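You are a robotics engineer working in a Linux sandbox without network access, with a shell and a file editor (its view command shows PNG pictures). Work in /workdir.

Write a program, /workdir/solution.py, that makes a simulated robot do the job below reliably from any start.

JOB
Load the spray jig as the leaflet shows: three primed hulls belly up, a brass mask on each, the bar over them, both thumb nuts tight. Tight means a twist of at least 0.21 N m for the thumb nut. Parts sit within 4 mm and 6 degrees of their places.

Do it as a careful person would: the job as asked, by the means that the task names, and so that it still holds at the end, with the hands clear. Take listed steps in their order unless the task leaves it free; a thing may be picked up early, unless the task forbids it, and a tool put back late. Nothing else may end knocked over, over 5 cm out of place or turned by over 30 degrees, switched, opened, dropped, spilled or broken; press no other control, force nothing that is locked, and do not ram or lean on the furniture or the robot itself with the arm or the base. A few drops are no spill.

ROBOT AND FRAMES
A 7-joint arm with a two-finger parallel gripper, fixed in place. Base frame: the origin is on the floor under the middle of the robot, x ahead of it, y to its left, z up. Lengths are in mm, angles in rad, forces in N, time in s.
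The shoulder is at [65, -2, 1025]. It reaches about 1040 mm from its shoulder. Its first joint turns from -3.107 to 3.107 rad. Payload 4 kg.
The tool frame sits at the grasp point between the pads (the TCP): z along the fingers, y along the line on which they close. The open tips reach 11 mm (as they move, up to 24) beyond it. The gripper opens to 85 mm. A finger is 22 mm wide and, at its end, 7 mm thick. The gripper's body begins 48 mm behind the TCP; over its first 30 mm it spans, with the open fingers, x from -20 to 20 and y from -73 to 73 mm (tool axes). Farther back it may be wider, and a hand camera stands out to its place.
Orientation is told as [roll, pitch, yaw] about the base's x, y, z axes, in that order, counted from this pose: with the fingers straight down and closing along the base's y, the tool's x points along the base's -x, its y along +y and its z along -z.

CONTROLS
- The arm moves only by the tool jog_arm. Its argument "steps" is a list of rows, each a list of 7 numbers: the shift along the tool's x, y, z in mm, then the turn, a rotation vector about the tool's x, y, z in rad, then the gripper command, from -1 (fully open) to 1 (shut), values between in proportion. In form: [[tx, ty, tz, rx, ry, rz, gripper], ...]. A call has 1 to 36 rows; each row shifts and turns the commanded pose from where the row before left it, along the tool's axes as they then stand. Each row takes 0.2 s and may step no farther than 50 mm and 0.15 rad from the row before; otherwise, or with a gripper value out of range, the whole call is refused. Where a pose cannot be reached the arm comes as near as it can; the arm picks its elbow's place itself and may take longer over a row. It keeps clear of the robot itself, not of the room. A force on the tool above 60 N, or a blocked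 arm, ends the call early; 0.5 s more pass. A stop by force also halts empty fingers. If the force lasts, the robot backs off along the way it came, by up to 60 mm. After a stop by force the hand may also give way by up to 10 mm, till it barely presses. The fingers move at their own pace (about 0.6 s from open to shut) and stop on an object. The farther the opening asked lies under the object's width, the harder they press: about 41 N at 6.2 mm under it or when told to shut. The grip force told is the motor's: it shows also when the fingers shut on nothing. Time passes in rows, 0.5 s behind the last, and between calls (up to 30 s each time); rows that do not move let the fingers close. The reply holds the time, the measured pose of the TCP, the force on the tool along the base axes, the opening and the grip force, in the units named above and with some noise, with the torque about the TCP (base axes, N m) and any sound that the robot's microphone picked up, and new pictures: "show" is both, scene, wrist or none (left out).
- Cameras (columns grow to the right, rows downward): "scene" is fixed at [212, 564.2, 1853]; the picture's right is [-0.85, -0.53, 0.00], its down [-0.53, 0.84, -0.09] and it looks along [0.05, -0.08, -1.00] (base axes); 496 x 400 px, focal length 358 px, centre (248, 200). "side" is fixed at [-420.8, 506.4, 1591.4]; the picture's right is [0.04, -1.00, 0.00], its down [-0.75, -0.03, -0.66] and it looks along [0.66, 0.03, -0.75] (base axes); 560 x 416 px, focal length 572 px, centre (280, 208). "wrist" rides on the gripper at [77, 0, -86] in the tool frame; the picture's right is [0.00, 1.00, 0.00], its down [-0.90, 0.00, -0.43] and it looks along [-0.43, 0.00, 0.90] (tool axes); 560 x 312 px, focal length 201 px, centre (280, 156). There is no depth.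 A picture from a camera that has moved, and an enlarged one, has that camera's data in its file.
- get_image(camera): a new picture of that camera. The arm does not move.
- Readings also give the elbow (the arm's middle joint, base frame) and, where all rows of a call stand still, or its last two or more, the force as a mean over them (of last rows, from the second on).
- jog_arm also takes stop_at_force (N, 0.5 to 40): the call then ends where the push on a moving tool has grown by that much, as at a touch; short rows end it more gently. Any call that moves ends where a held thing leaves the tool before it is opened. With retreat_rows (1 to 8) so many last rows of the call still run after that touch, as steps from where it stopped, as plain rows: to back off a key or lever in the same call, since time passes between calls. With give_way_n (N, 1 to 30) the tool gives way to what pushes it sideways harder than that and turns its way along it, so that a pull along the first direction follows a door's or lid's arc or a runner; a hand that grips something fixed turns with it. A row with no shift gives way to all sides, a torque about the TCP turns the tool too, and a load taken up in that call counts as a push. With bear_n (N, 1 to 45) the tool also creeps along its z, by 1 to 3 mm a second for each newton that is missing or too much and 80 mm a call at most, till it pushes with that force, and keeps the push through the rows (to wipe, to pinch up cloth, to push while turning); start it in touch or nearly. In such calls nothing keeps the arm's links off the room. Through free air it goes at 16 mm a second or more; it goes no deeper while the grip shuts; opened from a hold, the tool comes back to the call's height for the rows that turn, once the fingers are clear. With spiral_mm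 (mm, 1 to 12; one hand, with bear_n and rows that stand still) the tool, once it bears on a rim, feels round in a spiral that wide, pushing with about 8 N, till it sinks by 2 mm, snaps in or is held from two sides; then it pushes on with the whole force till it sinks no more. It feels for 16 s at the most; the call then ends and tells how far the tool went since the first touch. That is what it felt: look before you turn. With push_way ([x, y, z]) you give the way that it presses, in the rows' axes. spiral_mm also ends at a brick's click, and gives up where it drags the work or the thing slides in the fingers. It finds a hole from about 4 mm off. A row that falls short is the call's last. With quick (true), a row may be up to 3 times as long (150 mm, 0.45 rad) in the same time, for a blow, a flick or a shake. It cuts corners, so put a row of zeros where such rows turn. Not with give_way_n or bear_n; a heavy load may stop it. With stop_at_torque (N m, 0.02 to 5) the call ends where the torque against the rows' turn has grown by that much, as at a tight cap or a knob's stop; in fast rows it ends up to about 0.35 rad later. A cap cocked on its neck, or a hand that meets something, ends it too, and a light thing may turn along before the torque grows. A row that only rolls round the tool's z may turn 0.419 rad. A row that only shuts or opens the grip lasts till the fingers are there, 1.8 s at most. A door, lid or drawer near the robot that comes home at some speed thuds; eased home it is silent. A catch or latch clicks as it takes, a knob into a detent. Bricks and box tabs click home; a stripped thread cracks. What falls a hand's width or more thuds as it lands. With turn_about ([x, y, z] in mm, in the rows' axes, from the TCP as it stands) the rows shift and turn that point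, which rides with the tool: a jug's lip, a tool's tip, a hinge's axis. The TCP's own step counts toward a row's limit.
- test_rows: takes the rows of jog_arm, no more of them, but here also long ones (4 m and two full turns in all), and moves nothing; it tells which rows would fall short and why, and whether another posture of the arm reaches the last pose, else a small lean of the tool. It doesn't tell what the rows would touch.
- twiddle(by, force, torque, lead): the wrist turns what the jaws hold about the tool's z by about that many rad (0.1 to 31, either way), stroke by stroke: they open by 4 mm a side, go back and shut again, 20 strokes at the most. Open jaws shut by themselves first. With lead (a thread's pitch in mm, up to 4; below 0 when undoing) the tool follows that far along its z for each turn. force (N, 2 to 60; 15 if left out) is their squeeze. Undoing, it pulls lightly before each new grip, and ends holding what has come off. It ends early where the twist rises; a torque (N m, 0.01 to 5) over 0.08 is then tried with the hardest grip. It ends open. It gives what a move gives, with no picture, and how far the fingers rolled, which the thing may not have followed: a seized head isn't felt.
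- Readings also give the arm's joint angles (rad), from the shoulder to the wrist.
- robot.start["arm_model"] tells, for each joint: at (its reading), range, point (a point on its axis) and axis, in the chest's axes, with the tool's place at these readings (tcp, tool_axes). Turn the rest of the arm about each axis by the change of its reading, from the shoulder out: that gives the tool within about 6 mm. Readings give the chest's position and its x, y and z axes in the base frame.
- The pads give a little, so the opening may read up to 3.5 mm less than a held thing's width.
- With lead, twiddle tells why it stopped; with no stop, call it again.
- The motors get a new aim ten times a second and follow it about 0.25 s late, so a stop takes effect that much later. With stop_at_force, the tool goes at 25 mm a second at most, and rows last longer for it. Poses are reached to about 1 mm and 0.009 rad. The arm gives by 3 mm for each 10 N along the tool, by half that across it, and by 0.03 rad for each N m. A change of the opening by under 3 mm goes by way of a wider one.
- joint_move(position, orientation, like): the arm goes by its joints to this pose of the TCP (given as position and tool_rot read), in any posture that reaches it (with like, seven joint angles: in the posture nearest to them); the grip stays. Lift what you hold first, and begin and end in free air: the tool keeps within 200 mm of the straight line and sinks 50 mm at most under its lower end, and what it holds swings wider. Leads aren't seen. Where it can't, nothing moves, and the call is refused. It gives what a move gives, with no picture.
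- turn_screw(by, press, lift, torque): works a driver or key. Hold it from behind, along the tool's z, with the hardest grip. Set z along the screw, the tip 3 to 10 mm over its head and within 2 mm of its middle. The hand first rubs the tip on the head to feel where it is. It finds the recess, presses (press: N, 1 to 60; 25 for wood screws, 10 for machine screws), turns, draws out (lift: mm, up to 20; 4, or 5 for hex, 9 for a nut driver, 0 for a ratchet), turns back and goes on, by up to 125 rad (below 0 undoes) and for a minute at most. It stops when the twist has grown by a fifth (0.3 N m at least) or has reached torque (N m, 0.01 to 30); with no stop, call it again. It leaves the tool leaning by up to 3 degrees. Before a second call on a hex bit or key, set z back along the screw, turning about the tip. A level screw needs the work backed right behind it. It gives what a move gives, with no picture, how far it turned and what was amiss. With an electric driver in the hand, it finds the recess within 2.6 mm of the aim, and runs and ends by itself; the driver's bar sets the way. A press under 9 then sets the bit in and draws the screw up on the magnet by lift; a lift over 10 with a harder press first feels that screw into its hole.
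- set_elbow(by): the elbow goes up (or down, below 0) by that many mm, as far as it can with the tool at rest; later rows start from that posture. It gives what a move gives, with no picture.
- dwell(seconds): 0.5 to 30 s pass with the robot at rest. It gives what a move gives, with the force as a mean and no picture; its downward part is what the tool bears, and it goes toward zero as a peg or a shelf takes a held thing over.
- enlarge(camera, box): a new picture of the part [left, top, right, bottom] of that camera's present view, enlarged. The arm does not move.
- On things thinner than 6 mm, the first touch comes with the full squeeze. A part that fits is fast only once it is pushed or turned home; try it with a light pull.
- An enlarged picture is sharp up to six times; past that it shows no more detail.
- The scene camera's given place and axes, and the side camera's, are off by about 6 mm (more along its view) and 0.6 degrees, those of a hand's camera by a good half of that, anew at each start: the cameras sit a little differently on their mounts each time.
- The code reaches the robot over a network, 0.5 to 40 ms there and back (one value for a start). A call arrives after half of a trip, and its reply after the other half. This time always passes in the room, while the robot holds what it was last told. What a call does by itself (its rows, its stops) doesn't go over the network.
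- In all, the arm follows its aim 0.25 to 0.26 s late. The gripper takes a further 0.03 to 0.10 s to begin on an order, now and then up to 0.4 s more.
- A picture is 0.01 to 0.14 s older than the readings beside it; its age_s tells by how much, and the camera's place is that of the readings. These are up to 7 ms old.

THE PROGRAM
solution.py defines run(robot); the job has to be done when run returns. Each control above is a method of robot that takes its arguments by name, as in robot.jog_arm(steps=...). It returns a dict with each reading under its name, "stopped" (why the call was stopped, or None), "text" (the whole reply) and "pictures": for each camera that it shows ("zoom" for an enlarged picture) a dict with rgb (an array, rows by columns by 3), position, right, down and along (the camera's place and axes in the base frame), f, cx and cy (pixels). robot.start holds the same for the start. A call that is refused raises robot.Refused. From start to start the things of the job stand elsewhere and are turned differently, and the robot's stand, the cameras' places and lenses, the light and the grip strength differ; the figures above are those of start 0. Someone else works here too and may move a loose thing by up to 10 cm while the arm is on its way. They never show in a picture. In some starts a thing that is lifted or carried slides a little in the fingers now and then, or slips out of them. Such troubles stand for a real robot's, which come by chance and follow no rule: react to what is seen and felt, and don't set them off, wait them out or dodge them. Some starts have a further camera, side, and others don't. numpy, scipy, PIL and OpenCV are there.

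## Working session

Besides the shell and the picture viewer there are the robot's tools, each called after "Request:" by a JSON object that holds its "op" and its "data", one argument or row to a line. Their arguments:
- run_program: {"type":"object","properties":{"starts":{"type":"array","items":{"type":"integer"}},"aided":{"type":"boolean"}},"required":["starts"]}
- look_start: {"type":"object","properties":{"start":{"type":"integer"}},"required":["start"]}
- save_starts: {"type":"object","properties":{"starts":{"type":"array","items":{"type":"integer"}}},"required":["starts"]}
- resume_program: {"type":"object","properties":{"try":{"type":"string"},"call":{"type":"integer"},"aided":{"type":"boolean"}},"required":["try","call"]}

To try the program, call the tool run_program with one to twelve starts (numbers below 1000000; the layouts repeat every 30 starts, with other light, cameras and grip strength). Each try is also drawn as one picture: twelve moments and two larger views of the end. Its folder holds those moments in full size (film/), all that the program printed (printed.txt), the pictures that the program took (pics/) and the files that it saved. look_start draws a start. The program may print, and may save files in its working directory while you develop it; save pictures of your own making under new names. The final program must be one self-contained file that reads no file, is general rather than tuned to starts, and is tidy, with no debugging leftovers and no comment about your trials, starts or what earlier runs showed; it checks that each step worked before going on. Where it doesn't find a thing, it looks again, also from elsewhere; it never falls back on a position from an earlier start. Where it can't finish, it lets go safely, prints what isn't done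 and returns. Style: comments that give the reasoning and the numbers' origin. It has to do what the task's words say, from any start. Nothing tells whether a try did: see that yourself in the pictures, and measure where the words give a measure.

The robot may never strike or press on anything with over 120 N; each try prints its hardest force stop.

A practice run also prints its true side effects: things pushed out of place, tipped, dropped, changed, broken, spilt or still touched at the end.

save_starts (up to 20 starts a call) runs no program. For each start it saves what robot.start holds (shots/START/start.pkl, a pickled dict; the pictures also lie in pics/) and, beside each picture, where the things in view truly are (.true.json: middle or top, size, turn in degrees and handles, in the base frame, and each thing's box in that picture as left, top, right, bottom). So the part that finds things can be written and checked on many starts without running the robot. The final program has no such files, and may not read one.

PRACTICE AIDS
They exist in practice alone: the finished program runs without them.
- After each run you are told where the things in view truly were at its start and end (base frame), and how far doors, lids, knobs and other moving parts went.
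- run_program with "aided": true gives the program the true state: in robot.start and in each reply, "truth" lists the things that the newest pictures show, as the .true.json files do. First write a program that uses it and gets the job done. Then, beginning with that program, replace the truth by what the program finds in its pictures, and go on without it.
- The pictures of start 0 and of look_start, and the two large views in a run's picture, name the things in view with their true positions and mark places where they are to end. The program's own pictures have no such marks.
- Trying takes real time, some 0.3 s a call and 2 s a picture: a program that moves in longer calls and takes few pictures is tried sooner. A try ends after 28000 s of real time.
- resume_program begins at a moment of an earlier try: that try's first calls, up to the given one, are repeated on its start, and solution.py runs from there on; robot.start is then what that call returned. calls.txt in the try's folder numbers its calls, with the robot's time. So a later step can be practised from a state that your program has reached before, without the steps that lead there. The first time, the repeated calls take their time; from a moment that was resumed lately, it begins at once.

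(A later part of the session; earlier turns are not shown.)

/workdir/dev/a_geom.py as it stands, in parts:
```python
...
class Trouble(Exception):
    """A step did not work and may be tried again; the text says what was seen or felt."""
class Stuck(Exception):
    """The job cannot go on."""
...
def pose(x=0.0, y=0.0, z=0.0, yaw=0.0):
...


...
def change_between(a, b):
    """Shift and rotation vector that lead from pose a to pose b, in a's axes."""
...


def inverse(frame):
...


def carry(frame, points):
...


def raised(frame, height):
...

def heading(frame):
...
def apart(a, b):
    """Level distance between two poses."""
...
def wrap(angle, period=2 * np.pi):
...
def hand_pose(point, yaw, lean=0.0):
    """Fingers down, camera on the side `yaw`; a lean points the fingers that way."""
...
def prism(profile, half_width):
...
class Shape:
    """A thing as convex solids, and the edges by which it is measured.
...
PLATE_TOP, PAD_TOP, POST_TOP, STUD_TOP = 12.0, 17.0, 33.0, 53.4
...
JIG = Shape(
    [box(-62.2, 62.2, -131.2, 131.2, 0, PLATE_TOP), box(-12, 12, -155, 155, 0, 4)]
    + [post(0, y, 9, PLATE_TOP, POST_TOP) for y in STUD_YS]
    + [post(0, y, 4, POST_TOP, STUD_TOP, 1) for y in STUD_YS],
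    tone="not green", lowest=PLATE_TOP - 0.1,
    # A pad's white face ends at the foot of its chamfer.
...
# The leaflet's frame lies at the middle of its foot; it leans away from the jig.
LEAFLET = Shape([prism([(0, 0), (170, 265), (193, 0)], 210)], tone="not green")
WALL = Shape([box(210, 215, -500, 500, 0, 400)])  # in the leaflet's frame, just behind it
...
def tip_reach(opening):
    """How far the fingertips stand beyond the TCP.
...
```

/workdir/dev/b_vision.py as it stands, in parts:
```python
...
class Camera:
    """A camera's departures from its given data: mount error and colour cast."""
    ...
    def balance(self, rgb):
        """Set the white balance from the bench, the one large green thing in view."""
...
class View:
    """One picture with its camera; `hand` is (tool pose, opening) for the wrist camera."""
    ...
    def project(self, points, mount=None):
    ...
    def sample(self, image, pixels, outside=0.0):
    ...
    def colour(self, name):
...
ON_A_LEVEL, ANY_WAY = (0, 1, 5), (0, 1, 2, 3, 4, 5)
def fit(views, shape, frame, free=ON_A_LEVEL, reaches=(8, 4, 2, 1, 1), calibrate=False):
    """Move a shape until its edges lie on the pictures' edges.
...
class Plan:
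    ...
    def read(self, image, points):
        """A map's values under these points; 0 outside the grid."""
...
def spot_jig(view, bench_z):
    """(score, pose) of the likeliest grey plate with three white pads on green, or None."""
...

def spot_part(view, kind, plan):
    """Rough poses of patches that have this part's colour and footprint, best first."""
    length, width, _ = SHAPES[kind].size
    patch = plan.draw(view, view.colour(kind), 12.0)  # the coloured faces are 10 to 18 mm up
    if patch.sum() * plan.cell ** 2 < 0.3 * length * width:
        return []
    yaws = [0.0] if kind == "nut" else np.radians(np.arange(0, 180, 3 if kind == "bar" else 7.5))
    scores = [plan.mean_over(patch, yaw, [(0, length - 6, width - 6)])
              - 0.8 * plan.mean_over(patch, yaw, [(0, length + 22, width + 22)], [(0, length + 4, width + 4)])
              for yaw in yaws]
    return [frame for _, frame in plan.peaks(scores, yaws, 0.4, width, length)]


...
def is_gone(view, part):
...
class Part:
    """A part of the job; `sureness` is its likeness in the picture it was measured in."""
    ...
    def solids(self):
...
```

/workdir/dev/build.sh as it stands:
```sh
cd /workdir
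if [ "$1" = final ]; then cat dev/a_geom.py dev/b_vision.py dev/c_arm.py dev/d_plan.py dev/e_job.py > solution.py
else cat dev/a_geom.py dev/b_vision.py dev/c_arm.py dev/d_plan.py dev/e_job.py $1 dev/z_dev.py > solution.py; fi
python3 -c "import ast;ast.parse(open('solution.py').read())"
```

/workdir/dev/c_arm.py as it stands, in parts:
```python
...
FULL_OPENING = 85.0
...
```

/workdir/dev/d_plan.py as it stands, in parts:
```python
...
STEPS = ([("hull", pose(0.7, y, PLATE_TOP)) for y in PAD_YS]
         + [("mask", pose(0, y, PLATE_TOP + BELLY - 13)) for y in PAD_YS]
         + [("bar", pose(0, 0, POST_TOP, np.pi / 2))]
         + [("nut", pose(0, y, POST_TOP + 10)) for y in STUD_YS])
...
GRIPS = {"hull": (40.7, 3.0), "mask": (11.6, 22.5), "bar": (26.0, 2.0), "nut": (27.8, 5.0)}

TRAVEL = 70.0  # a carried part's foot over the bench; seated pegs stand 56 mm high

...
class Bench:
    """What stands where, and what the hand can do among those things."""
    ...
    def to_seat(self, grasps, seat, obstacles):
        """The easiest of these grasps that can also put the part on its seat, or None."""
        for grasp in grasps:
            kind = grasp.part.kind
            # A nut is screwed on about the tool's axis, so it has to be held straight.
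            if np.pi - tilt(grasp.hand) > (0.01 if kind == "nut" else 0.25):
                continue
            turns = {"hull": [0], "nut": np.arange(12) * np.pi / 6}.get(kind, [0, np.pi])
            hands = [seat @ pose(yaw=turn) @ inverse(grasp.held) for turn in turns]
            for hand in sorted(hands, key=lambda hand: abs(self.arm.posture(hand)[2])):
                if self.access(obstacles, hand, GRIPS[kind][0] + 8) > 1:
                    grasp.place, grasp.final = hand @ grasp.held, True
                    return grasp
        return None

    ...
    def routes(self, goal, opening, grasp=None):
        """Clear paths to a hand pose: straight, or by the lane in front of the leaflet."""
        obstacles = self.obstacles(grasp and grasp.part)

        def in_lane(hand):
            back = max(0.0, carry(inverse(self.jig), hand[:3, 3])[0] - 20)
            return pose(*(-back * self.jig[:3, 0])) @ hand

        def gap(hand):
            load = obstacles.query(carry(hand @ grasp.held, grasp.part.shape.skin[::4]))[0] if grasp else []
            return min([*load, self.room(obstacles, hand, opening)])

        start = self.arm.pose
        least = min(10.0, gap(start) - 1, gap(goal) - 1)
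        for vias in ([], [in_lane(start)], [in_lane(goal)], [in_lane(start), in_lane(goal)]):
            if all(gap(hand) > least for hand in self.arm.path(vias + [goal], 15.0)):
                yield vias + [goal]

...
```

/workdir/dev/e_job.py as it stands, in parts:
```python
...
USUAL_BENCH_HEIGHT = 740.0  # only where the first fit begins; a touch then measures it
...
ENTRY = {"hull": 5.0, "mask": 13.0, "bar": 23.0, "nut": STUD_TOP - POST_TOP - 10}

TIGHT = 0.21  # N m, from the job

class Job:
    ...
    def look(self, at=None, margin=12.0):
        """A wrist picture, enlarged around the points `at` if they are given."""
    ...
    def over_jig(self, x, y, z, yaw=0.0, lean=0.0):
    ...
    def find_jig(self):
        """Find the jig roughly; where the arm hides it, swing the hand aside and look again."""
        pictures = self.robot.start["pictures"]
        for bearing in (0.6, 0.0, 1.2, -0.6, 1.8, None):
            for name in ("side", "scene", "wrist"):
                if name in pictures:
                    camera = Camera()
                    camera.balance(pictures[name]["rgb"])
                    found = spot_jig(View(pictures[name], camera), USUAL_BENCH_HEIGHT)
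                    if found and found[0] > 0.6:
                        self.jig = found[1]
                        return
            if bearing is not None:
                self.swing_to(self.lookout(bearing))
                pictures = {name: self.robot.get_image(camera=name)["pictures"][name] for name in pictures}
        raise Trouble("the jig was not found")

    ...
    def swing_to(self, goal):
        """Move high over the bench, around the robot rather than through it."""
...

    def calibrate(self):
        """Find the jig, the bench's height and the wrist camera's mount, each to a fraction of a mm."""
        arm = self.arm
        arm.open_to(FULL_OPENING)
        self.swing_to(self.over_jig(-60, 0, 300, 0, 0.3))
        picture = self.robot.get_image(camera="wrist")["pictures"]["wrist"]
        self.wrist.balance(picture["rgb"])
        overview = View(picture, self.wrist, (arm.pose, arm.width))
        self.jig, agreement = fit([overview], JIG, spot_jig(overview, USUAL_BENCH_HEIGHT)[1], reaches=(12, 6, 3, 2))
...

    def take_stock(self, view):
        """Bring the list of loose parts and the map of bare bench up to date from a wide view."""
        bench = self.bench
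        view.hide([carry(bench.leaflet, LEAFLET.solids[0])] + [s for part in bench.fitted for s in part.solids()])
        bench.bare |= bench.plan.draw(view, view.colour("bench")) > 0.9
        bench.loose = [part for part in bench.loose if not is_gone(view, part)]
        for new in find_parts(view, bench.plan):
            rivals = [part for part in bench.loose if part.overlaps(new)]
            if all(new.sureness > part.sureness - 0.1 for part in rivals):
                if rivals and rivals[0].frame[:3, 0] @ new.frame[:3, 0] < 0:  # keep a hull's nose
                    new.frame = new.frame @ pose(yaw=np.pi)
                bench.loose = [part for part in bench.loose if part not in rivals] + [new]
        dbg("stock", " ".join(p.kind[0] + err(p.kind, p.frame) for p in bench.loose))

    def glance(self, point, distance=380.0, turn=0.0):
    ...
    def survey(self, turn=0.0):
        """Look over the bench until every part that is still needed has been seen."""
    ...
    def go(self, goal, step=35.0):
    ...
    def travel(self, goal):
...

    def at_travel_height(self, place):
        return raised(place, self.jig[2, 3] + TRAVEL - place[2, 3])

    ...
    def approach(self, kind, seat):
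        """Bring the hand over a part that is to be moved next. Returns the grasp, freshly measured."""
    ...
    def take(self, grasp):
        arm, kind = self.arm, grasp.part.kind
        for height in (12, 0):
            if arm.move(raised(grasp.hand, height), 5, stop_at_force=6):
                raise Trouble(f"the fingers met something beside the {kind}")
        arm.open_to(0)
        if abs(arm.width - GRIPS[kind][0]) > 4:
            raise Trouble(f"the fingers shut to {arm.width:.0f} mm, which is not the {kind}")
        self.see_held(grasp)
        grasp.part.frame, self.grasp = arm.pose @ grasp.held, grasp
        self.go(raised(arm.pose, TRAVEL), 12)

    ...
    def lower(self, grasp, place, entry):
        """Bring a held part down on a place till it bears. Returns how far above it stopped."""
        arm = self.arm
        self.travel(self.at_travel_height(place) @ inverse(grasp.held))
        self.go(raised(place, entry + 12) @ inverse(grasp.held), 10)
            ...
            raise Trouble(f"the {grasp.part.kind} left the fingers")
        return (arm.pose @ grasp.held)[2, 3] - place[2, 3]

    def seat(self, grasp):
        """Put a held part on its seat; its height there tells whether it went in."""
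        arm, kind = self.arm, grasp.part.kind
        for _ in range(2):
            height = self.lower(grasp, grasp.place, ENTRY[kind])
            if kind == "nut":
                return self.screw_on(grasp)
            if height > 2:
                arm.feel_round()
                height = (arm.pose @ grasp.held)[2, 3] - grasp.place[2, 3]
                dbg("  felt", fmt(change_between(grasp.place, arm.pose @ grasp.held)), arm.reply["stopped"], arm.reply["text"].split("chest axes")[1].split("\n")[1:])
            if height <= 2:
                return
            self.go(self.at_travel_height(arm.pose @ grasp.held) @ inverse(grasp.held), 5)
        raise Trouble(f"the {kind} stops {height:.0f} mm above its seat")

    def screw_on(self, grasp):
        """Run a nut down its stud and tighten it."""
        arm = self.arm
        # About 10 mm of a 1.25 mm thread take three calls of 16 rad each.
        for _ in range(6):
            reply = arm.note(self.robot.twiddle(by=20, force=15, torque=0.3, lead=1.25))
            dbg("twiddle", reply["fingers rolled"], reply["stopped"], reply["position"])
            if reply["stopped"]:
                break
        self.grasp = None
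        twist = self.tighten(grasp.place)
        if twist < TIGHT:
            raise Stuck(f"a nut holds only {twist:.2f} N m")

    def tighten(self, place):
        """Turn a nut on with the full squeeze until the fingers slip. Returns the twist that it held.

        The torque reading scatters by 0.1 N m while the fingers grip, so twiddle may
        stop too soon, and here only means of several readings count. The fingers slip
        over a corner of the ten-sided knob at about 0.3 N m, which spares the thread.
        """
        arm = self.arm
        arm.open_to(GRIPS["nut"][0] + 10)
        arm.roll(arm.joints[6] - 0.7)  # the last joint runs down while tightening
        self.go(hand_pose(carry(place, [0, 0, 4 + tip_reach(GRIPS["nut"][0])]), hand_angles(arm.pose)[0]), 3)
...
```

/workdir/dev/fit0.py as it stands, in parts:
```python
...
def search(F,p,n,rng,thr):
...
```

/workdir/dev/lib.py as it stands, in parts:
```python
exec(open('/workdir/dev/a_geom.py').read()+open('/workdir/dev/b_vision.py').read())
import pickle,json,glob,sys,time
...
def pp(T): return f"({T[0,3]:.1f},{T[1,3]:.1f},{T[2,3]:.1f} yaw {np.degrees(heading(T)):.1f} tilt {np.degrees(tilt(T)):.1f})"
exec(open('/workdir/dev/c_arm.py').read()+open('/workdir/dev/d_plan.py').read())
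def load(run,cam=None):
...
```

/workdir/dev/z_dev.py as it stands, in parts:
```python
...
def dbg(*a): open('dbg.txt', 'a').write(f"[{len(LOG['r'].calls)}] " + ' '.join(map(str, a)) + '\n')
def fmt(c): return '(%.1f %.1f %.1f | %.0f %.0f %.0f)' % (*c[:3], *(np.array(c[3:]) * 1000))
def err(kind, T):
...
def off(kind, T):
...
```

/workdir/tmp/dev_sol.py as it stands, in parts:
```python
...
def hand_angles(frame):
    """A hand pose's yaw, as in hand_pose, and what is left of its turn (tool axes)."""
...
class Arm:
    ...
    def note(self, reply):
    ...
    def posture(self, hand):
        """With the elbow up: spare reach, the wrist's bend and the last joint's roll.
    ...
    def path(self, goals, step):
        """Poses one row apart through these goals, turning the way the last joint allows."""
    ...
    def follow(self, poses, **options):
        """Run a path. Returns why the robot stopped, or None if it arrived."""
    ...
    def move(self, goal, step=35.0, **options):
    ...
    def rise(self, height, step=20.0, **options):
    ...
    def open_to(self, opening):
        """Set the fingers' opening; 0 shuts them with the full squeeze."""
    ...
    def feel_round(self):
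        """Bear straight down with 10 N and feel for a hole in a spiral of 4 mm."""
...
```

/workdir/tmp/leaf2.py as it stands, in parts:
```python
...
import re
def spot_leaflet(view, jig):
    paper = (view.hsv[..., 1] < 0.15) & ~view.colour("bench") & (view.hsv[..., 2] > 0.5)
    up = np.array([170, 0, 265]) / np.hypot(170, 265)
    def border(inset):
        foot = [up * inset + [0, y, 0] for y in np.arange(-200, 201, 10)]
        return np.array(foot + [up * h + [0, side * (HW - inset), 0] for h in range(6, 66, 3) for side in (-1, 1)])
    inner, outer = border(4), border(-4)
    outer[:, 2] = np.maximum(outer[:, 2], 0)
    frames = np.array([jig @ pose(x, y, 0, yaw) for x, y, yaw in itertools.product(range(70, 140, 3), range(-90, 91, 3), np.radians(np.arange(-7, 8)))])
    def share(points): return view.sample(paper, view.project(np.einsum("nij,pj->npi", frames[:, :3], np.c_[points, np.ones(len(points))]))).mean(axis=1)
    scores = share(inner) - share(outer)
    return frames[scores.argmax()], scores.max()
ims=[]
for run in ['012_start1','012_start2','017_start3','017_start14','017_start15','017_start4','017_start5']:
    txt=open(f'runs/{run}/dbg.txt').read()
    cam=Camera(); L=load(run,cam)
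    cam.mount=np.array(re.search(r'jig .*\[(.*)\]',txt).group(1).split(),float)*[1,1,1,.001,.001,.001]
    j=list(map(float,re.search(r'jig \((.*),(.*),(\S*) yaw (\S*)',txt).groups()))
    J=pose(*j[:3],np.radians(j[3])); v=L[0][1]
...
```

View /workdir/tmp/a.png

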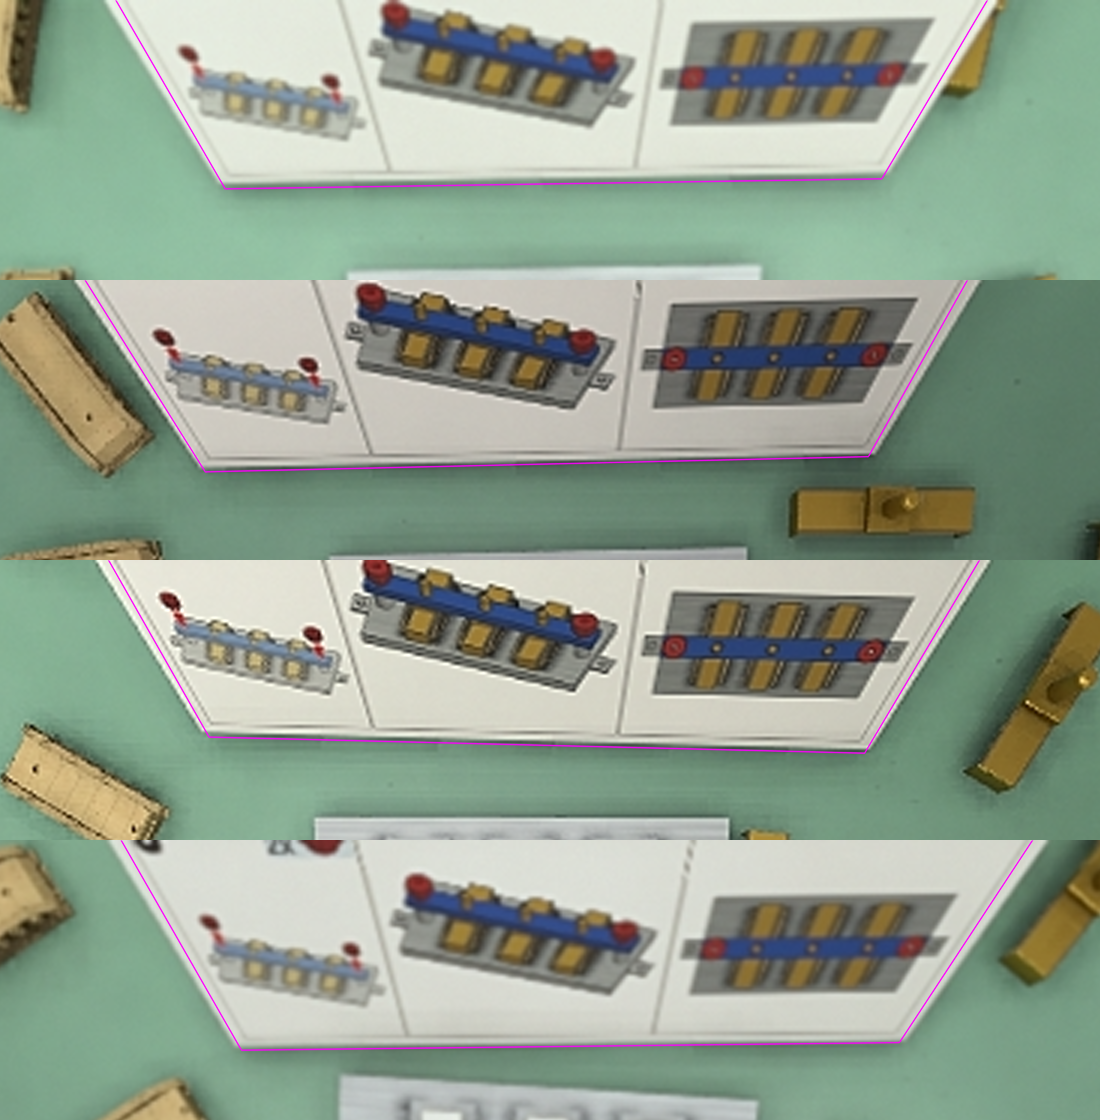

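```bash
cd /workdir && python3 - <<'E'
s=open('dev/a_geom.py').read()
s=s.replace('''LEAFLET = Shape([prism([(0, 0), (170, 265), (193, 0)], 210)], tone="not green")''','''LEAFLET = Shape([prism([(0, 0), (0, 6), (170, 268), (193, 0)], 210)])''')
open('dev/a_geom.py','w').write(s)

s=open('dev/b_vision.py').read()
s=s.replace('''def spot_part(view, kind, plan):''','''def spot_leaflet(view, jig):
    """(score, pose) of the leaflet behind the jig: white just inside its border, and not outside."""
    paper = (view.hsv[..., 1] < 0.15) & (view.hsv[..., 2] > 0.4) & ~view.colour("bench")
    slope = np.array([170, 0, 262]) / np.hypot(170, 262)
    frames = np.array([jig @ pose(x, y, 0, yaw) for x, y, yaw in itertools.product(
        range(65, 150, 3), range(-90, 91, 3), np.radians(np.arange(-8, 9)))])

    def whiteness(inset):
        foot = [inset * slope + [0, y, 6] for y in range(-200, 201, 20)]
        sides = [up * slope + [0, side * (210 - inset), 6] for up in range(6, 66, 5) for side in (-1, 1)]
        points = np.einsum("nij,pj->npi", frames[:, :3, :3], np.array(foot + sides)) + frames[:, None, :3, 3]
        return view.sample(paper, view.project(points)).mean(axis=1)

    scores = whiteness(4) - whiteness(-4)
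    return scores.max(), frames[scores.argmax()]


def spot_part(view, kind, plan):''')
open('dev/b_vision.py','w').write(s)

s=open('dev/d_plan.py').read()
s=s.replace("TRAVEL = 70.0  # a carried part's foot over the bench; seated pegs stand 56 mm high","TRAVEL = 75.0  # a carried part's foot over the bench; a seated nut stands 61 mm high")
s=s.replace('''            for hand in sorted(hands, key=lambda hand: abs(self.arm.posture(hand)[2])):''','''            # A nut comes with the wrist wound back, for a long first turn.
            roll = 2.1 if kind == "nut" else 0.0
            for hand in sorted(hands, key=lambda hand: abs(self.arm.posture(hand)[2] - roll)):''')
s=s.replace('''        """Clear paths to a hand pose: straight, or by the lane in front of the leaflet."""''','''        """Clear paths to a hand pose: straight, by the lane in front of the leaflet, or higher up."""''')
s=s.replace('''        for vias in ([], [in_lane(start)], [in_lane(goal)], [in_lane(start), in_lane(goal)]):''','''        lane = [in_lane(start), in_lane(goal)]
        for vias in ([], lane[:1], lane[1:], lane, [raised(via, 40) for via in lane]):''')
open('dev/d_plan.py','w').write(s)

s=open('dev/e_job.py').read()
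a=s.index("    def calibrate(self):"); b=s.index("    def take_stock(self")
s=s[:a]+'''    def overview(self):
        """Find the jig and the leaflet in a wrist picture from above. Returns it and the leaflet."""
        for x, z in ((-60, 300), (-20, 340), (-100, 260)):
            self.swing_to(self.over_jig(x, 0, z, 0, 0.3))
            picture = self.robot.get_image(camera="wrist")["pictures"]["wrist"]
            self.wrist.balance(picture["rgb"])
            view = View(picture, self.wrist, (self.arm.pose, self.arm.width))
            found = spot_jig(view, USUAL_BENCH_HEIGHT)
            if found:
                self.jig = fit([view], JIG, found[1], reaches=(12, 6, 3, 2))[0]
                score, leaflet = spot_leaflet(view, self.jig)
                if score > 0.5:
                    return view, inverse(self.jig) @ leaflet
        raise Stuck("the hand's camera did not find the jig and its leaflet")

    def calibrate(self):
        """Find the jig, the bench's height and the wrist camera's mount, each to a fraction of a mm."""
        self.arm.open_to(FULL_OPENING)
        overview, leaflet = self.overview()
        # Seen from three sides, a shift of the camera can't pass for a shift of the jig.
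        views = []
        for place in ((0, -60, 85, -1.7), (-25, 0, 125, 0), (0, 60, 85, 1.7), (-30, 0, 80, 0)):
            self.go(self.over_jig(*place))
            views.append(self.look(carry(self.jig, JIG.solids[0])))
        self.jig = fit(views, JIG, self.jig, ON_A_LEVEL, (10, 5, 2.5, 1), calibrate=True)[0]
        # Nor can pictures tell a low bench from a high camera, so the middle pad is touched.
        self.jig = raised(self.jig, self.touch(carry(self.jig, [0, 0, PAD_TOP]), 25))
        self.jig, agreement = fit(views, JIG, self.jig, ON_A_LEVEL, (4, 2, 1, 1, 1), calibrate=True)
        if agreement < 0.7:
            raise Stuck("the jig's outline does not match its pictures")
        leaflet = spot_leaflet(overview, self.jig)[1]
        dbg("jig", pp(self.jig), round(agreement, 2), (self.wrist.mount * [1, 1, 1, 1000, 1000, 1000]).round(1))
        dbg("leaflet", pp(inverse(self.jig) @ leaflet))
        self.bench = Bench(self.arm, self.jig, leaflet)
        self.take_stock(overview)

'''+s[b:]
s=s.replace('''                score, leaflet = spot_leaflet(view, self.jig)
                if score > 0.5:
                    return view, inverse(self.jig) @ leaflet
''','''                if spot_leaflet(view, self.jig)[0] > 0.5:
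                    return view
''').replace("overview, leaflet = self.overview()","overview = self.overview()").replace('''"""Find the jig and the leaflet in a wrist picture from above. Returns it and the leaflet."""''','''"""A wrist picture from high above that shows the jig and the leaflet's foot."""''')
s=s.replace('''raise Trouble("the jig was not found")''','''raise Stuck("the jig was not found")''')

s=s.replace('''    def at_travel_height(self, place):''','''    def touch(self, point, doubt=8.0):
        """Feel with the shut fingertips how far a surface lies above the point where it should be."""
        arm = self.arm
        hand = hand_pose(point, hand_angles(arm.pose)[0]) @ pose(z=-tip_reach(0))
        arm.open_to(0)
        self.go(raised(hand, doubt + 4), 12)
        arm.move(raised(hand, -doubt), 2, stop_at_force=3)
        height = arm.pose[2, 3] - hand[2, 3] + 0.5  # the arm gives by so much under the touch
        self.go(raised(hand, 55), 12)
        arm.open_to(FULL_OPENING)
        return height

    def at_travel_height(self, place):''')

s=s.replace('''        grasp.part.frame, self.grasp = arm.pose @ grasp.held, grasp
''','''        self.grasp = grasp
''')

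a=s.index("    def seat(self, grasp):")
s=s[:a]+'''    def seat(self, grasp):
        """Put a held part on its seat. Its height, or for a nut a pull, tells whether it went in."""
        arm, kind = self.arm, grasp.part.kind

        def is_in():
            if kind == "nut":
                return bool(arm.rise(4, 1, stop_at_force=5))
            return (arm.pose @ grasp.held)[2, 3] - grasp.place[2, 3] < 2

        for _ in range(2):
            self.lower(grasp, grasp.place, ENTRY[kind])
            if is_in():
                return
            arm.feel_round()
            dbg("  felt", fmt(change_between(grasp.place, arm.pose @ grasp.held)), arm.reply["stopped"], arm.reply["text"].split("chest axes")[1].split("\\n")[1:])
            if is_in():
                return
            self.go(self.at_travel_height(arm.pose @ grasp.held) @ inverse(grasp.held), 5)
        raise Trouble(f"the {kind} does not go onto its seat")

    def screw_on(self, grasp):
        """Run a nut that has caught down its stud, and tighten it."""
        arm = self.arm
        # The first turn is made with shut fingers, so that the nut is well on before they open.
        axis = pose(*grasp.place[:3, 3])
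        turns = np.arange(0, min(arm.joints[6] + 2.6, 4.6), 0.14)
        arm.follow([axis @ pose(yaw=-turn) @ inverse(axis) @ arm.pose for turn in turns], bear_n=4)
        dbg("first turn", turns[-1], arm.reply["stopped"], arm.reply["ft_force"], arm.reply["position"])
        # About 7 mm of a 1.25 mm thread are left, and a call turns some 16 rad.
        for _ in range(5):
            reply = arm.note(self.robot.twiddle(by=20, force=15, torque=0.3, lead=1.25))
            dbg("twiddle", reply["fingers rolled"], reply["stopped"], reply["position"])
            if reply["stopped"]:
                break
        self.grasp = None
        for _ in range(3):
            if self.tighten(grasp.place) > TIGHT:
                return
        raise Stuck(f"a nut does not hold {TIGHT} N m")

    def tighten(self, place):
        """Turn a nut on with the full squeeze until the fingers slip. Returns the twist that it held.

        The torque reading scatters by 0.1 N m while the fingers grip, so twiddle may
        stop too soon, and here only means of several readings count. The fingers slip
        over a corner of the ten-sided knob at 0.3 to 0.5 N m, which spares the thread.
        """
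        arm, width = self.arm, GRIPS["nut"][0]
        arm.open_to(width + 10)
        arm.roll(arm.joints[6] - 0.7)  # the last joint runs down while tightening
        self.go(hand_pose(carry(place, [0, 0, 4 + tip_reach(width)]), hand_angles(arm.pose)[0]), 3)
        arm.open_to(0)
        if abs(arm.width - width) > 4:
            raise Trouble("the nut is not on its stud")
        torques = [arm.roll(0.02)["torque"][2] for _ in range(65)]  # two of the knob's sides
        means = np.convolve(torques, np.ones(7) / 7, "valid")
        dbg("   twist", means.max().round(2), means.mean().round(2), "grip", arm.reply["grip_force"], arm.width)
        return means.max()

    def let_go(self, kind):
        self.grasp = None
        self.arm.open_to(max(self.arm.width, GRIPS[kind][0]) + 8)
        self.arm.rise(TRAVEL, 10)

    def put_down(self, grasp, place):
        self.lower(grasp, place, 0.0)
        self.let_go(grasp.part.kind)
        grasp.part.frame = place

    def confirm(self, part, seat):
        """Look at, and touch, a part that was left on its seat. Returns whether it sits there."""
        view = self.look(carry(seat, part.shape.corners))
        frame, agreement = fit([view], part.shape, seat, ON_A_LEVEL, (4, 2, 1, 1))
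        dbg("  put", fmt(change_between(seat, frame)), round(agreement, 2), "true", off(part.kind, seat))
        if is_gone(view, Part(part.kind, seat)):
            raise Trouble(f"the {part.kind} is not on its seat")
        height = self.touch(carry(seat, TOPS[part.kind]))
        dbg("  touch", round(height, 1))
        part.frame = raised(frame, max(height, 0))
        turn = 0.0 if part.kind == "nut" else wrap(heading(frame) - heading(seat))
        # These are inside the job's 4 mm and 6 degrees by as much as the measuring may err.
        return abs(height) < 2 and apart(frame, seat) < 3 and abs(turn) < np.radians(4.5)

    def recover(self, grasp):
        """After a mishap, put back what is still held, or look where it has got to."""
        part = grasp.part
        if self.grasp and self.arm.width > GRIPS[part.kind][0] - 4:
            return self.put_down(grasp, part.frame)
        spot = (self.arm.pose @ grasp.held)[:3, 3] * [1, 1, 0] + [0, 0, self.jig[2, 3]]
        self.let_go(part.kind)
        self.bench.loose.remove(part)
        self.glance(spot)

    def load(self, kind, seat):
        """Do one of the leaflet's steps."""
        for _ in range(10):
            grasp = self.approach(kind, seat)
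            part = grasp.part
            try:
                self.take(grasp)
                if not grasp.final:
                    self.put_down(grasp, grasp.place)
                    continue
                self.seat(grasp)
                if kind == "nut":
                    self.screw_on(grasp)
                self.let_go(kind)
                if self.confirm(part, grasp.place):
                    part.frame = grasp.place
                    self.bench.loose.remove(part)
                    self.bench.fitted.append(part)
                    return
                dbg("NOT CONFIRMED")
            except Trouble as trouble:
                dbg("TROUBLE", trouble, self.arm.width, pp(inverse(self.jig) @ self.arm.pose))
                self.recover(grasp)
        raise Stuck(f"the {kind} could not be brought to its seat")

    def withdraw(self):
        """Set down whatever is held, and take the hand well clear."""
        arm = self.arm
        if self.grasp:
            arm.rise(-2 * TRAVEL, 5, stop_at_force=4)
            self.let_go(self.grasp.part.kind)
        if self.bench:
            self.travel(self.over_jig(-80, 0, 220))


def run(robot):
    job = Job(robot)
    try:
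        job.find_jig()
        job.calibrate()
        job.survey()
        for kind, seat in STEPS:
            job.load(kind, job.jig @ seat)
        print("The jig is loaded and both nuts are tight.")
    except (Trouble, Stuck, robot.Refused) as reason:
        left = Counter(kind for kind, _ in STEPS[len(job.bench.fitted) if job.bench else 0:])
        print(f"Not done: {reason}. Still to fit: {dict(left)}.")
    try:
        job.withdraw()
    except (Trouble, robot.Refused) as reason:
        print(f"The hand could not withdraw: {reason}.")
'''
s=s.replace('''        """Bring a held part down on a place till it bears. Returns how far above it stopped."""''','''        """Bring a held part down on a place till it bears."""''').replace('''        return (arm.pose @ grasp.held)[2, 3] - place[2, 3]
''','')
s=s.replace('''TIGHT = 0.21''','''# Where a seated part is touched to learn its height: a hull's track, a mask's peg,
# the bar between two pegs, a nut's top.
TOPS = {"hull": (0, 17, 18.1), "mask": (0, 0, 43.3), "bar": (33, 0, 10), "nut": (0, 0, 18)}

TIGHT = 0.21''')
open('dev/e_job.py','w').write(s)
E
cat > tmp/leaf3.py <<'E'
import sys; sys.path.insert(0,'dev')
from lib import *
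import re
for run in ['012_start1','012_start2','017_start3','017_start14','017_start15','017_start4','017_start5']:
    txt=open(f'runs/{run}/dbg.txt').read()
    cam=Camera(); L=load(run,cam)
    j=list(map(float,re.search(r'jig \((.*),(.*),(\S*) yaw (\S*)',txt).groups()))
    J=pose(*j[:3],np.radians(j[3])); v=L[0][1]
    t=[t for l in L for t in l[2] if 'leaflet' in t['name']][0]
    Tt=pose(*t['centre'][:2],740,np.radians(t['yaw']+90))@pose(-96.5)
    s0,_=spot_leaflet(v,J)
    cam.mount=np.array(re.search(r'jig .*\[(.*)\]',txt).group(1).split(),float)*[1,1,1,.001,.001,.001]
    s,F=spot_leaflet(v,J); print(run,pp(inverse(Tt)@F),round(s0,2),round(s,2))
E
timeout 200 python3 tmp/leaf3.py; sh dev/build.sh
```

```text
012_start1 (-0.3,1.8,0.0 yaw -1.0 tilt 0.0) 0.85 1.0
012_start2 (-1.0,0.2,0.0 yaw -0.0 tilt 0.0) 0.99 0.97
017_start3 (-1.7,-0.4,-0.2 yaw -0.1 tilt 0.0) 0.95 1.0
017_start14 (0.3,0.2,0.0 yaw 0.2 tilt 0.0) 1.0 1.0
017_start15 (-1.9,-1.0,-0.1 yaw -0.1 tilt 0.0) 1.0 0.99
017_start4 (-1.4,0.6,-0.2 yaw -0.0 tilt 0.0) 0.92 0.97
017_start5 (-0.6,-0.4,-0.3 yaw 0.1 tilt 0.0) 1.0 1.0
```

Request:
{"op": "run_program", "data": {
  "starts": [1,3,15,6,7,8],
  "aided": true
}}

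```text
start 1: the program ran to its end; ended at 1074 s after 485 calls; force stops 0; side effects: none; picture: runs/020_start1/film.png
truly, at the start (base frame, mm): primed hull middle [797.0, 468.0, 749.0], turned -98.0 degrees; brass belly mask middle [543.0, -114.0, 761.0], turned 64.0 degrees; primed hull middle [547.0, 512.0, 749.0], turned 71.0 degrees; brass belly mask middle [638.0, -137.0, 761.0], turned -92.0 degrees; primed hull middle [617.0, 384.0, 749.0], turned -70.0 degrees; brass belly mask middle [752.0, -152.0, 761.0], turned -161.0 degrees; clamp bar middle [508.0, 126.0, 745.0], turned -91.0 degrees; thumb nut middle [535.0, 294.0, 749.0], turned -172.0 degrees; thumb nut middle [711.0, 67.0, 749.0], turned -21.0 degrees
truly, at the end (base frame, mm): primed hull middle [630.0, 196.0, 761.0], turned 0.0 degrees; brass belly mask middle [629.0, 64.0, 774.0], turned -180.0 degrees; primed hull middle [630.0, 64.0, 761.0], turned 0.0 degrees; brass belly mask middle [630.0, 130.0, 774.0], turned 0.0 degrees; primed hull middle [630.0, 131.0, 761.0], turned 0.0 degrees; brass belly mask middle [630.0, 196.0, 774.0], turned 0.0 degrees; clamp bar middle [630.0, 130.0, 778.0], turned -90.0 degrees; thumb nut middle [630.0, 14.0, 792.0], turned -135.0 degrees; thumb nut middle [630.0, 246.0, 792.0], turned 88.0 degrees; spray jig leaflet middle [842.0, 146.0, 873.0], turned -90.0 degrees
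The jig is loaded and both nuts are tight.
cpu 95

start 3: the program ran to its end; ended at 1092 s after 480 calls; force stops 0; side effects: none; picture: runs/020_start3/film.png
truly, at the start (base frame, mm): primed hull middle [156.0, 557.0, 749.0], turned -40.0 degrees; brass belly mask middle [692.0, 227.0, 761.0], turned -139.0 degrees; primed hull middle [253.0, 707.0, 749.0], turned -38.0 degrees; brass belly mask middle [596.0, 319.0, 761.0], turned -44.0 degrees; primed hull middle [340.0, 786.0, 749.0], turned -99.0 degrees; brass belly mask middle [633.0, 373.0, 761.0], turned -46.0 degrees; clamp bar middle [353.0, 356.0, 745.0], turned -33.0 degrees; thumb nut middle [233.0, 481.0, 749.0], turned -138.0 degrees; thumb nut middle [590.0, 253.0, 749.0], turned -114.0 degrees; side slide middle [33.0, 751.0, 750.0], turned -40.0 degrees
truly, at the end (base frame, mm): primed hull middle [471.0, 420.0, 761.0], turned 45.0 degrees; brass belly mask middle [377.0, 514.0, 774.0], turned 45.0 degrees; primed hull middle [377.0, 514.0, 761.0], turned 45.0 degrees; brass belly mask middle [471.0, 420.0, 774.0], turned 45.0 degrees; primed hull middle [424.0, 467.0, 761.0], turned 45.0 degrees; brass belly mask middle [424.0, 467.0, 774.0], turned 45.0 degrees; clamp bar middle [425.0, 467.0, 778.0], turned 135.0 degrees; thumb nut middle [506.0, 385.0, 792.0], turned -92.0 degrees; thumb nut middle [342.0, 549.0, 792.0], turned -16.0 degrees; spray jig leaflet middle [575.0, 618.0, 873.0], turned -45.0 degrees
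The jig is loaded and both nuts are tight.
cpu 86

start 15: the program ran to its end; ended at 1092 s after 503 calls; force stops 0; side effects: none; picture: runs/020_start15/film.png
truly, at the start (base frame, mm): primed hull middle [193.0, 607.0, 749.0], turned -179.0 degrees; brass belly mask middle [579.0, 246.0, 761.0], turned -173.0 degrees; primed hull middle [316.0, 660.0, 749.0], turned 169.0 degrees; brass belly mask middle [716.0, 264.0, 761.0], turned 142.0 degrees; primed hull middle [344.0, 814.0, 749.0], turned -11.0 degrees; brass belly mask middle [854.0, 383.0, 761.0], turned 13.0 degrees; clamp bar middle [417.0, 398.0, 745.0], turned -47.0 degrees; thumb nut middle [312.0, 406.0, 749.0], turned -45.0 degrees; thumb nut middle [650.0, 352.0, 749.0], turned -159.0 degrees
truly, at the end (base frame, mm): primed hull middle [496.0, 467.0, 761.0], turned 45.0 degrees; brass belly mask middle [495.0, 467.0, 774.0], turned -135.0 degrees; primed hull middle [542.0, 421.0, 761.0], turned 45.0 degrees; brass belly mask middle [542.0, 420.0, 774.0], turned 45.0 degrees; primed hull middle [448.0, 513.0, 761.0], turned 45.0 degrees; brass belly mask middle [448.0, 514.0, 774.0], turned -135.0 degrees; clamp bar middle [495.0, 467.0, 778.0], turned -45.0 degrees; thumb nut middle [413.0, 549.0, 792.0], turned 16.0 degrees; thumb nut middle [577.0, 385.0, 792.0], turned -85.0 degrees; spray jig leaflet middle [630.0, 596.0, 873.0], turned -41.0 degrees
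The jig is loaded and both nuts are tight.
cpu 81

start 6: the program ran to its end; ended at 1046 s after 459 calls; force stops 0; side effects: none; picture: runs/020_start6/film.png
truly, at the start (base frame, mm): primed hull middle [344.0, 795.0, 749.0], turned -100.0 degrees; brass belly mask middle [580.0, 150.0, 761.0], turned 85.0 degrees; primed hull middle [217.0, 588.0, 749.0], turned 28.0 degrees; brass belly mask middle [677.0, 252.0, 761.0], turned 120.0 degrees; primed hull middle [275.0, 687.0, 749.0], turned -49.0 degrees; brass belly mask middle [773.0, 313.0, 761.0], turned 173.0 degrees; clamp bar middle [386.0, 332.0, 745.0], turned -43.0 degrees; thumb nut middle [289.0, 474.0, 749.0], turned -25.0 degrees; thumb nut middle [578.0, 287.0, 749.0], turned 174.0 degrees; spray jig leaflet middle [595.0, 558.0, 873.0], turned -41.0 degrees
truly, at the end (base frame, mm): primed hull middle [413.0, 478.0, 761.0], turned 45.0 degrees; brass belly mask middle [459.0, 432.0, 774.0], turned -135.0 degrees; primed hull middle [507.0, 385.0, 761.0], turned 45.0 degrees; brass belly mask middle [506.0, 385.0, 774.0], turned 45.0 degrees; primed hull middle [460.0, 432.0, 761.0], turned 45.0 degrees; brass belly mask middle [413.0, 478.0, 774.0], turned -135.0 degrees; clamp bar middle [460.0, 432.0, 778.0], turned 135.0 degrees; thumb nut middle [542.0, 349.0, 792.0], turned 38.0 degrees; thumb nut middle [378.0, 513.0, 792.0], turned -29.0 degrees; spray jig leaflet middle [595.0, 558.0, 873.0], turned -41.0 degrees
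The jig is loaded and both nuts are tight.
cpu 82

start 7: the program ran to its end; ended at 1098 s after 483 calls; force stops 0; side effects: none; picture: runs/020_start7/film.png
truly, at the start (base frame, mm): primed hull middle [139.0, 588.0, 749.0], turned 138.0 degrees; brass belly mask middle [611.0, 283.0, 761.0], turned 69.0 degrees; primed hull middle [173.0, 683.0, 749.0], turned 137.0 degrees; brass belly mask middle [519.0, 360.0, 761.0], turned 53.0 degrees; primed hull middle [320.0, 820.0, 749.0], turned 17.0 degrees; brass belly mask middle [328.0, 450.0, 761.0], turned 131.0 degrees; clamp bar middle [325.0, 377.0, 745.0], turned -44.0 degrees; thumb nut middle [457.0, 549.0, 749.0], turned 38.0 degrees; thumb nut middle [652.0, 378.0, 749.0], turned -137.0 degrees
truly, at the end (base frame, mm): primed hull middle [436.0, 456.0, 761.0], turned 45.0 degrees; brass belly mask middle [389.0, 503.0, 774.0], turned -135.0 degrees; primed hull middle [388.0, 502.0, 761.0], turned 45.0 degrees; brass belly mask middle [343.0, 549.0, 774.0], turned -134.0 degrees; primed hull middle [343.0, 549.0, 761.0], turned 46.0 degrees; brass belly mask middle [436.0, 456.0, 774.0], turned -135.0 degrees; clamp bar middle [389.0, 502.0, 778.0], turned -45.0 degrees; thumb nut middle [307.0, 584.0, 792.0], turned 112.0 degrees; thumb nut middle [471.0, 420.0, 792.0], turned -40.0 degrees; spray jig leaflet middle [540.0, 653.0, 873.0], turned -45.0 degrees
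The jig is loaded and both nuts are tight.
cpu 106

start 8: the program ran to its end; ended at 1065 s after 458 calls; force stops 0; side effects: none; picture: runs/020_start8/film.png
truly, at the start (base frame, mm): primed hull middle [46.0, 695.0, 749.0], turned -59.0 degrees; brass belly mask middle [497.0, 244.0, 761.0], turned -43.0 degrees; primed hull middle [200.0, 759.0, 749.0], turned 128.0 degrees; brass belly mask middle [549.0, 321.0, 761.0], turned 120.0 degrees; primed hull middle [154.0, 607.0, 749.0], turned -44.0 degrees; brass belly mask middle [674.0, 394.0, 761.0], turned -155.0 degrees; clamp bar middle [351.0, 392.0, 745.0], turned -44.0 degrees; thumb nut middle [249.0, 583.0, 749.0], turned 44.0 degrees; thumb nut middle [440.0, 569.0, 749.0], turned -75.0 degrees; spray jig leaflet middle [540.0, 653.0, 873.0], turned -45.0 degrees
truly, at the end (base frame, mm): primed hull middle [389.0, 502.0, 761.0], turned 45.0 degrees; brass belly mask middle [390.0, 503.0, 774.0], turned 45.0 degrees; primed hull middle [342.0, 549.0, 761.0], turned 45.0 degrees; brass belly mask middle [436.0, 456.0, 774.0], turned -135.0 degrees; primed hull middle [436.0, 456.0, 761.0], turned 45.0 degrees; brass belly mask middle [342.0, 549.0, 774.0], turned -135.0 degrees; clamp bar middle [390.0, 502.0, 778.0], turned -45.0 degrees; thumb nut middle [471.0, 420.0, 792.0], turned 45.0 degrees; thumb nut middle [307.0, 584.0, 792.0], turned -143.0 degrees; spray jig leaflet middle [540.0, 653.0, 873.0], turned -45.0 degrees
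The jig is loaded and both nuts are tight.
cpu 101
```

```bash
cd /workdir && cat > tmp/sum.sh <<'E'
for d in runs/$1_start*; do echo "== $d"; grep "TROUBLE\|felt\|NOT\|pull\|cannot\|twist\|first\|False" $d/dbg.txt | cut -c1-150; echo touch $(grep touch $d/dbg.txt | awk '{print $3}'); done
E
sh tmp/sum.sh 020
```

```text
== runs/020_start1
[81] plan hull D873 lean 0.8 cost 13.4 False
[85] plan hull D872 lean 0.6 cost 11.4 False
[93] TROUBLE the fingers shut to 0 mm, which is not the hull 0.0 (162.0,316.2,27.1 yaw 65.0 tilt 145.6)
[99] plan hull D780 lean 0.5 cost 7.6 False
[103] plan hull D780 lean 0.5 cost 7.6 False
[272] first turn 4.2 None [1.6, 1.4, 4.1] [629.8, 14.8, 818.0]
[275] twiddle 4.712 the twist at the wrist rose to the torque asked for [629.9, 14.4, 812.4]
[344]    twist 0.6 0.42 grip 38.7 27.8
[352] plan nut D653 lean 0.1 cost 2.2 False
[391]   felt (-0.1 0.2 8.4 | -27 14 2) stopped in row 3: it sank and bears again, or is held from two sides; the commanded pose is now the measured on
[403] first turn 4.2 None [0.8, 0.1, 4.8] [630.0, 246.6, 819.0]
[406] twiddle 4.712 the twist at the wrist rose to the torque asked for [629.5, 246.0, 815.3]
[475]    twist 0.57 0.43 grip 38.9 27.7
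touch -0.5 -0.5 -0.6 -0.6 -0.6 -0.6 0.0 0.3 0.2
== runs/020_start15
[75] pull
[79] pull
[92] plan hull D830 lean 0.8 cost 10.7 False
[96] plan hull D830 lean 0.8 cost 10.7 False
[136]   felt (1.6 0.5 2.1 | -13 47 -6) stopped in row 3: it sank and bears again, or is held from two sides; the commanded pose is now the measured on
[147]   felt (-0.7 0.6 2.1 | 5 5 -5) stopped in row 3: it sank and bears again, or is held from two sides; the commanded pose is now the measured one 
[148] TROUBLE the hull does not go onto its seat 41.2 (12.7,66.0,100.0 yaw 0.8 tilt 179.5)
[232] plan mask D883 lean 0.6 cost 8.1 False
[321] first turn 4.48 None [-2.0, -0.5, 4.8] [576.8, 383.2, 814.2]
[324] twiddle 4.712 the twist at the wrist rose to the torque asked for [576.5, 384.6, 808.1]
[393]    twist 0.44 0.29 grip 34.6 28.5
[421] first turn 4.0600000000000005 None [1.1, -1.3, 4.0] [412.9, 548.7, 816.7]
[424] twiddle 1.658 the twist at the wrist rose to the torque asked for [412.4, 548.9, 811.2]
[493]    twist 0.43 0.27 grip 34.5 27.9
touch -0.9 -0.6 -1.0 -0.8 -0.6 -0.6 0.0 0.0 -0.1
== runs/020_start3
[59] plan hull D733 lean 0.2 cost 2.3 False
[67] TROUBLE the fingers shut to 0 mm, which is not the hull 0.2 (49.7,288.5,27.1 yaw 96.7 tilt 168.6)
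[73] plan hull D834 lean 0.5 cost 10.9 False
[77] plan hull D835 lean 0.5 cost 10.3 False
[121] plan hull D803 lean 0.7 cost 12.0 False
[125] plan hull D803 lean 0.7 cost 12.0 False
[192]   felt (1.3 0.9 -0.9 | -3 5 -7) None []
[246]   felt (1.7 0.1 -1.0 | 17 6 13) None []
[299] first turn 4.2 None [4.4, -1.7, 3.5] [506.1, 385.0, 816.2]
[302] twiddle 4.712 the twist at the wrist rose to the torque asked for [506.4, 384.4, 813.0]
[371]    twist 0.47 0.31 grip 31.4 28.0
[398] first turn 4.0600000000000005 None [0.6, -0.6, 4.1] [341.8, 549.5, 818.9]
[401] twiddle 4.712 the twist at the wrist rose to the torque asked for [342.0, 548.4, 815.1]
[470]    twist 0.5 0.32 grip 32.0 27.6
touch -0.4 -0.4 -0.4 -0.4 -0.4 -0.3 0.5 0.3 0.4
== runs/020_start6
[86] plan hull D846 lean 0.4 cost 4.7 False
[90] plan hull D845 lean 0.4 cost 4.7 False
[176]   felt (0.7 -1.5 -1.7 | 0 -5 -24) None []
[184] plan mask D779 lean 0.3 cost 3.6 False
[277] first turn 4.340000000000001 None [0.8, -1.5, 4.3] [541.6, 349.5, 819.9]
[280] twiddle 4.712 the twist at the wrist rose to the torque asked for [541.7, 349.6, 815.6]
[349]    twist 0.4 0.27 grip 26.2 28.1
[377] first turn 4.0600000000000005 None [-1.8, -2.3, 4.2] [378.3, 512.8, 820.6]
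[380] twiddle 4.259 the twist at the wrist rose to the torque asked for [377.4, 513.7, 815.6]
[449]    twist 0.4 0.25 grip 26.6 28.4
touch -0.7 -0.5 -0.9 -0.7 -0.8 -0.6 0.0 0.0 0.0
== runs/020_start7
[59] TROUBLE the fingers shut to 0 mm, which is not the hull 0.1 (-22.6,282.0,26.3 yaw 91.9 tilt 179.7)
[89] plan hull D861 lean 0.8 cost 10.6 False
[93] plan hull D861 lean 0.8 cost 10.7 False
[102] TROUBLE the hull does not lie in the fingers as it should 41.4 (166.0,276.0,25.3 yaw -19.1 tilt 134.4)
[108] plan hull D863 lean 0.8 cost 8.4 False
[112] plan hull D864 lean 0.8 cost 8.4 False
[200]   felt (0.1 -2.0 -1.2 | -10 -2 16) None []
[255]   felt (0.1 0.0 0.8 | -21 12 -9) stopped in row 3: it sank and bears again, or is held from two sides; the commanded pose is now the measured on
[283] first turn 4.340000000000001 None [-1.8, -5.1, 2.6] [471.0, 419.9, 818.6]
[286] twiddle 4.259 the twist at the wrist rose to the torque asked for [470.7, 420.2, 814.2]
[355]    twist 0.52 0.4 grip 38.8 28.0
[363] plan nut D680 lean 0.1 cost 1.5 False
[399]   felt (-0.7 0.2 7.5 | -4 12 -0) None []
[401] first turn 4.0600000000000005 None [-0.6, -1.0, 3.8] [307.2, 584.1, 818.6]
[404] twiddle 4.712 the twist at the wrist rose to the torque asked for [306.5, 583.7, 811.6]
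[473]    twist 0.53 0.35 grip 38.6 27.7
touch -0.6 -0.8 -0.7 -0.7 -0.6 -0.6 0.1 0.2 0.4
== runs/020_start8
[84] plan hull D772 lean 0.3 cost 3.2 False
[196]   felt (-0.1 4.2 -1.8 | -13 -12 66) None []
[204] NOT CONFIRMED
[224]   felt (1.1 -1.6 -2.0 | 8 4 -27) None []
[275] first turn 4.48 None [0.3, -0.8, 2.9] [470.7, 420.6, 819.1]
[278] twiddle 4.259 the twist at the wrist rose to the torque asked for [471.1, 420.0, 811.8]
[347]    twist 0.53 0.33 grip 34.5 28.5
[376] first turn 4.2 None [-0.3, -1.5, 2.9] [306.7, 584.3, 819.4]
[379] twiddle 4.276 the twist at the wrist rose to the torque asked for [306.8, 583.8, 813.8]
[448]    twist 0.6 0.41 grip 34.9 28.5
touch -0.5 -0.8 -0.4 -0.7 -0.7 -0.7 -0.6 -0.1 0.0 0.0
```

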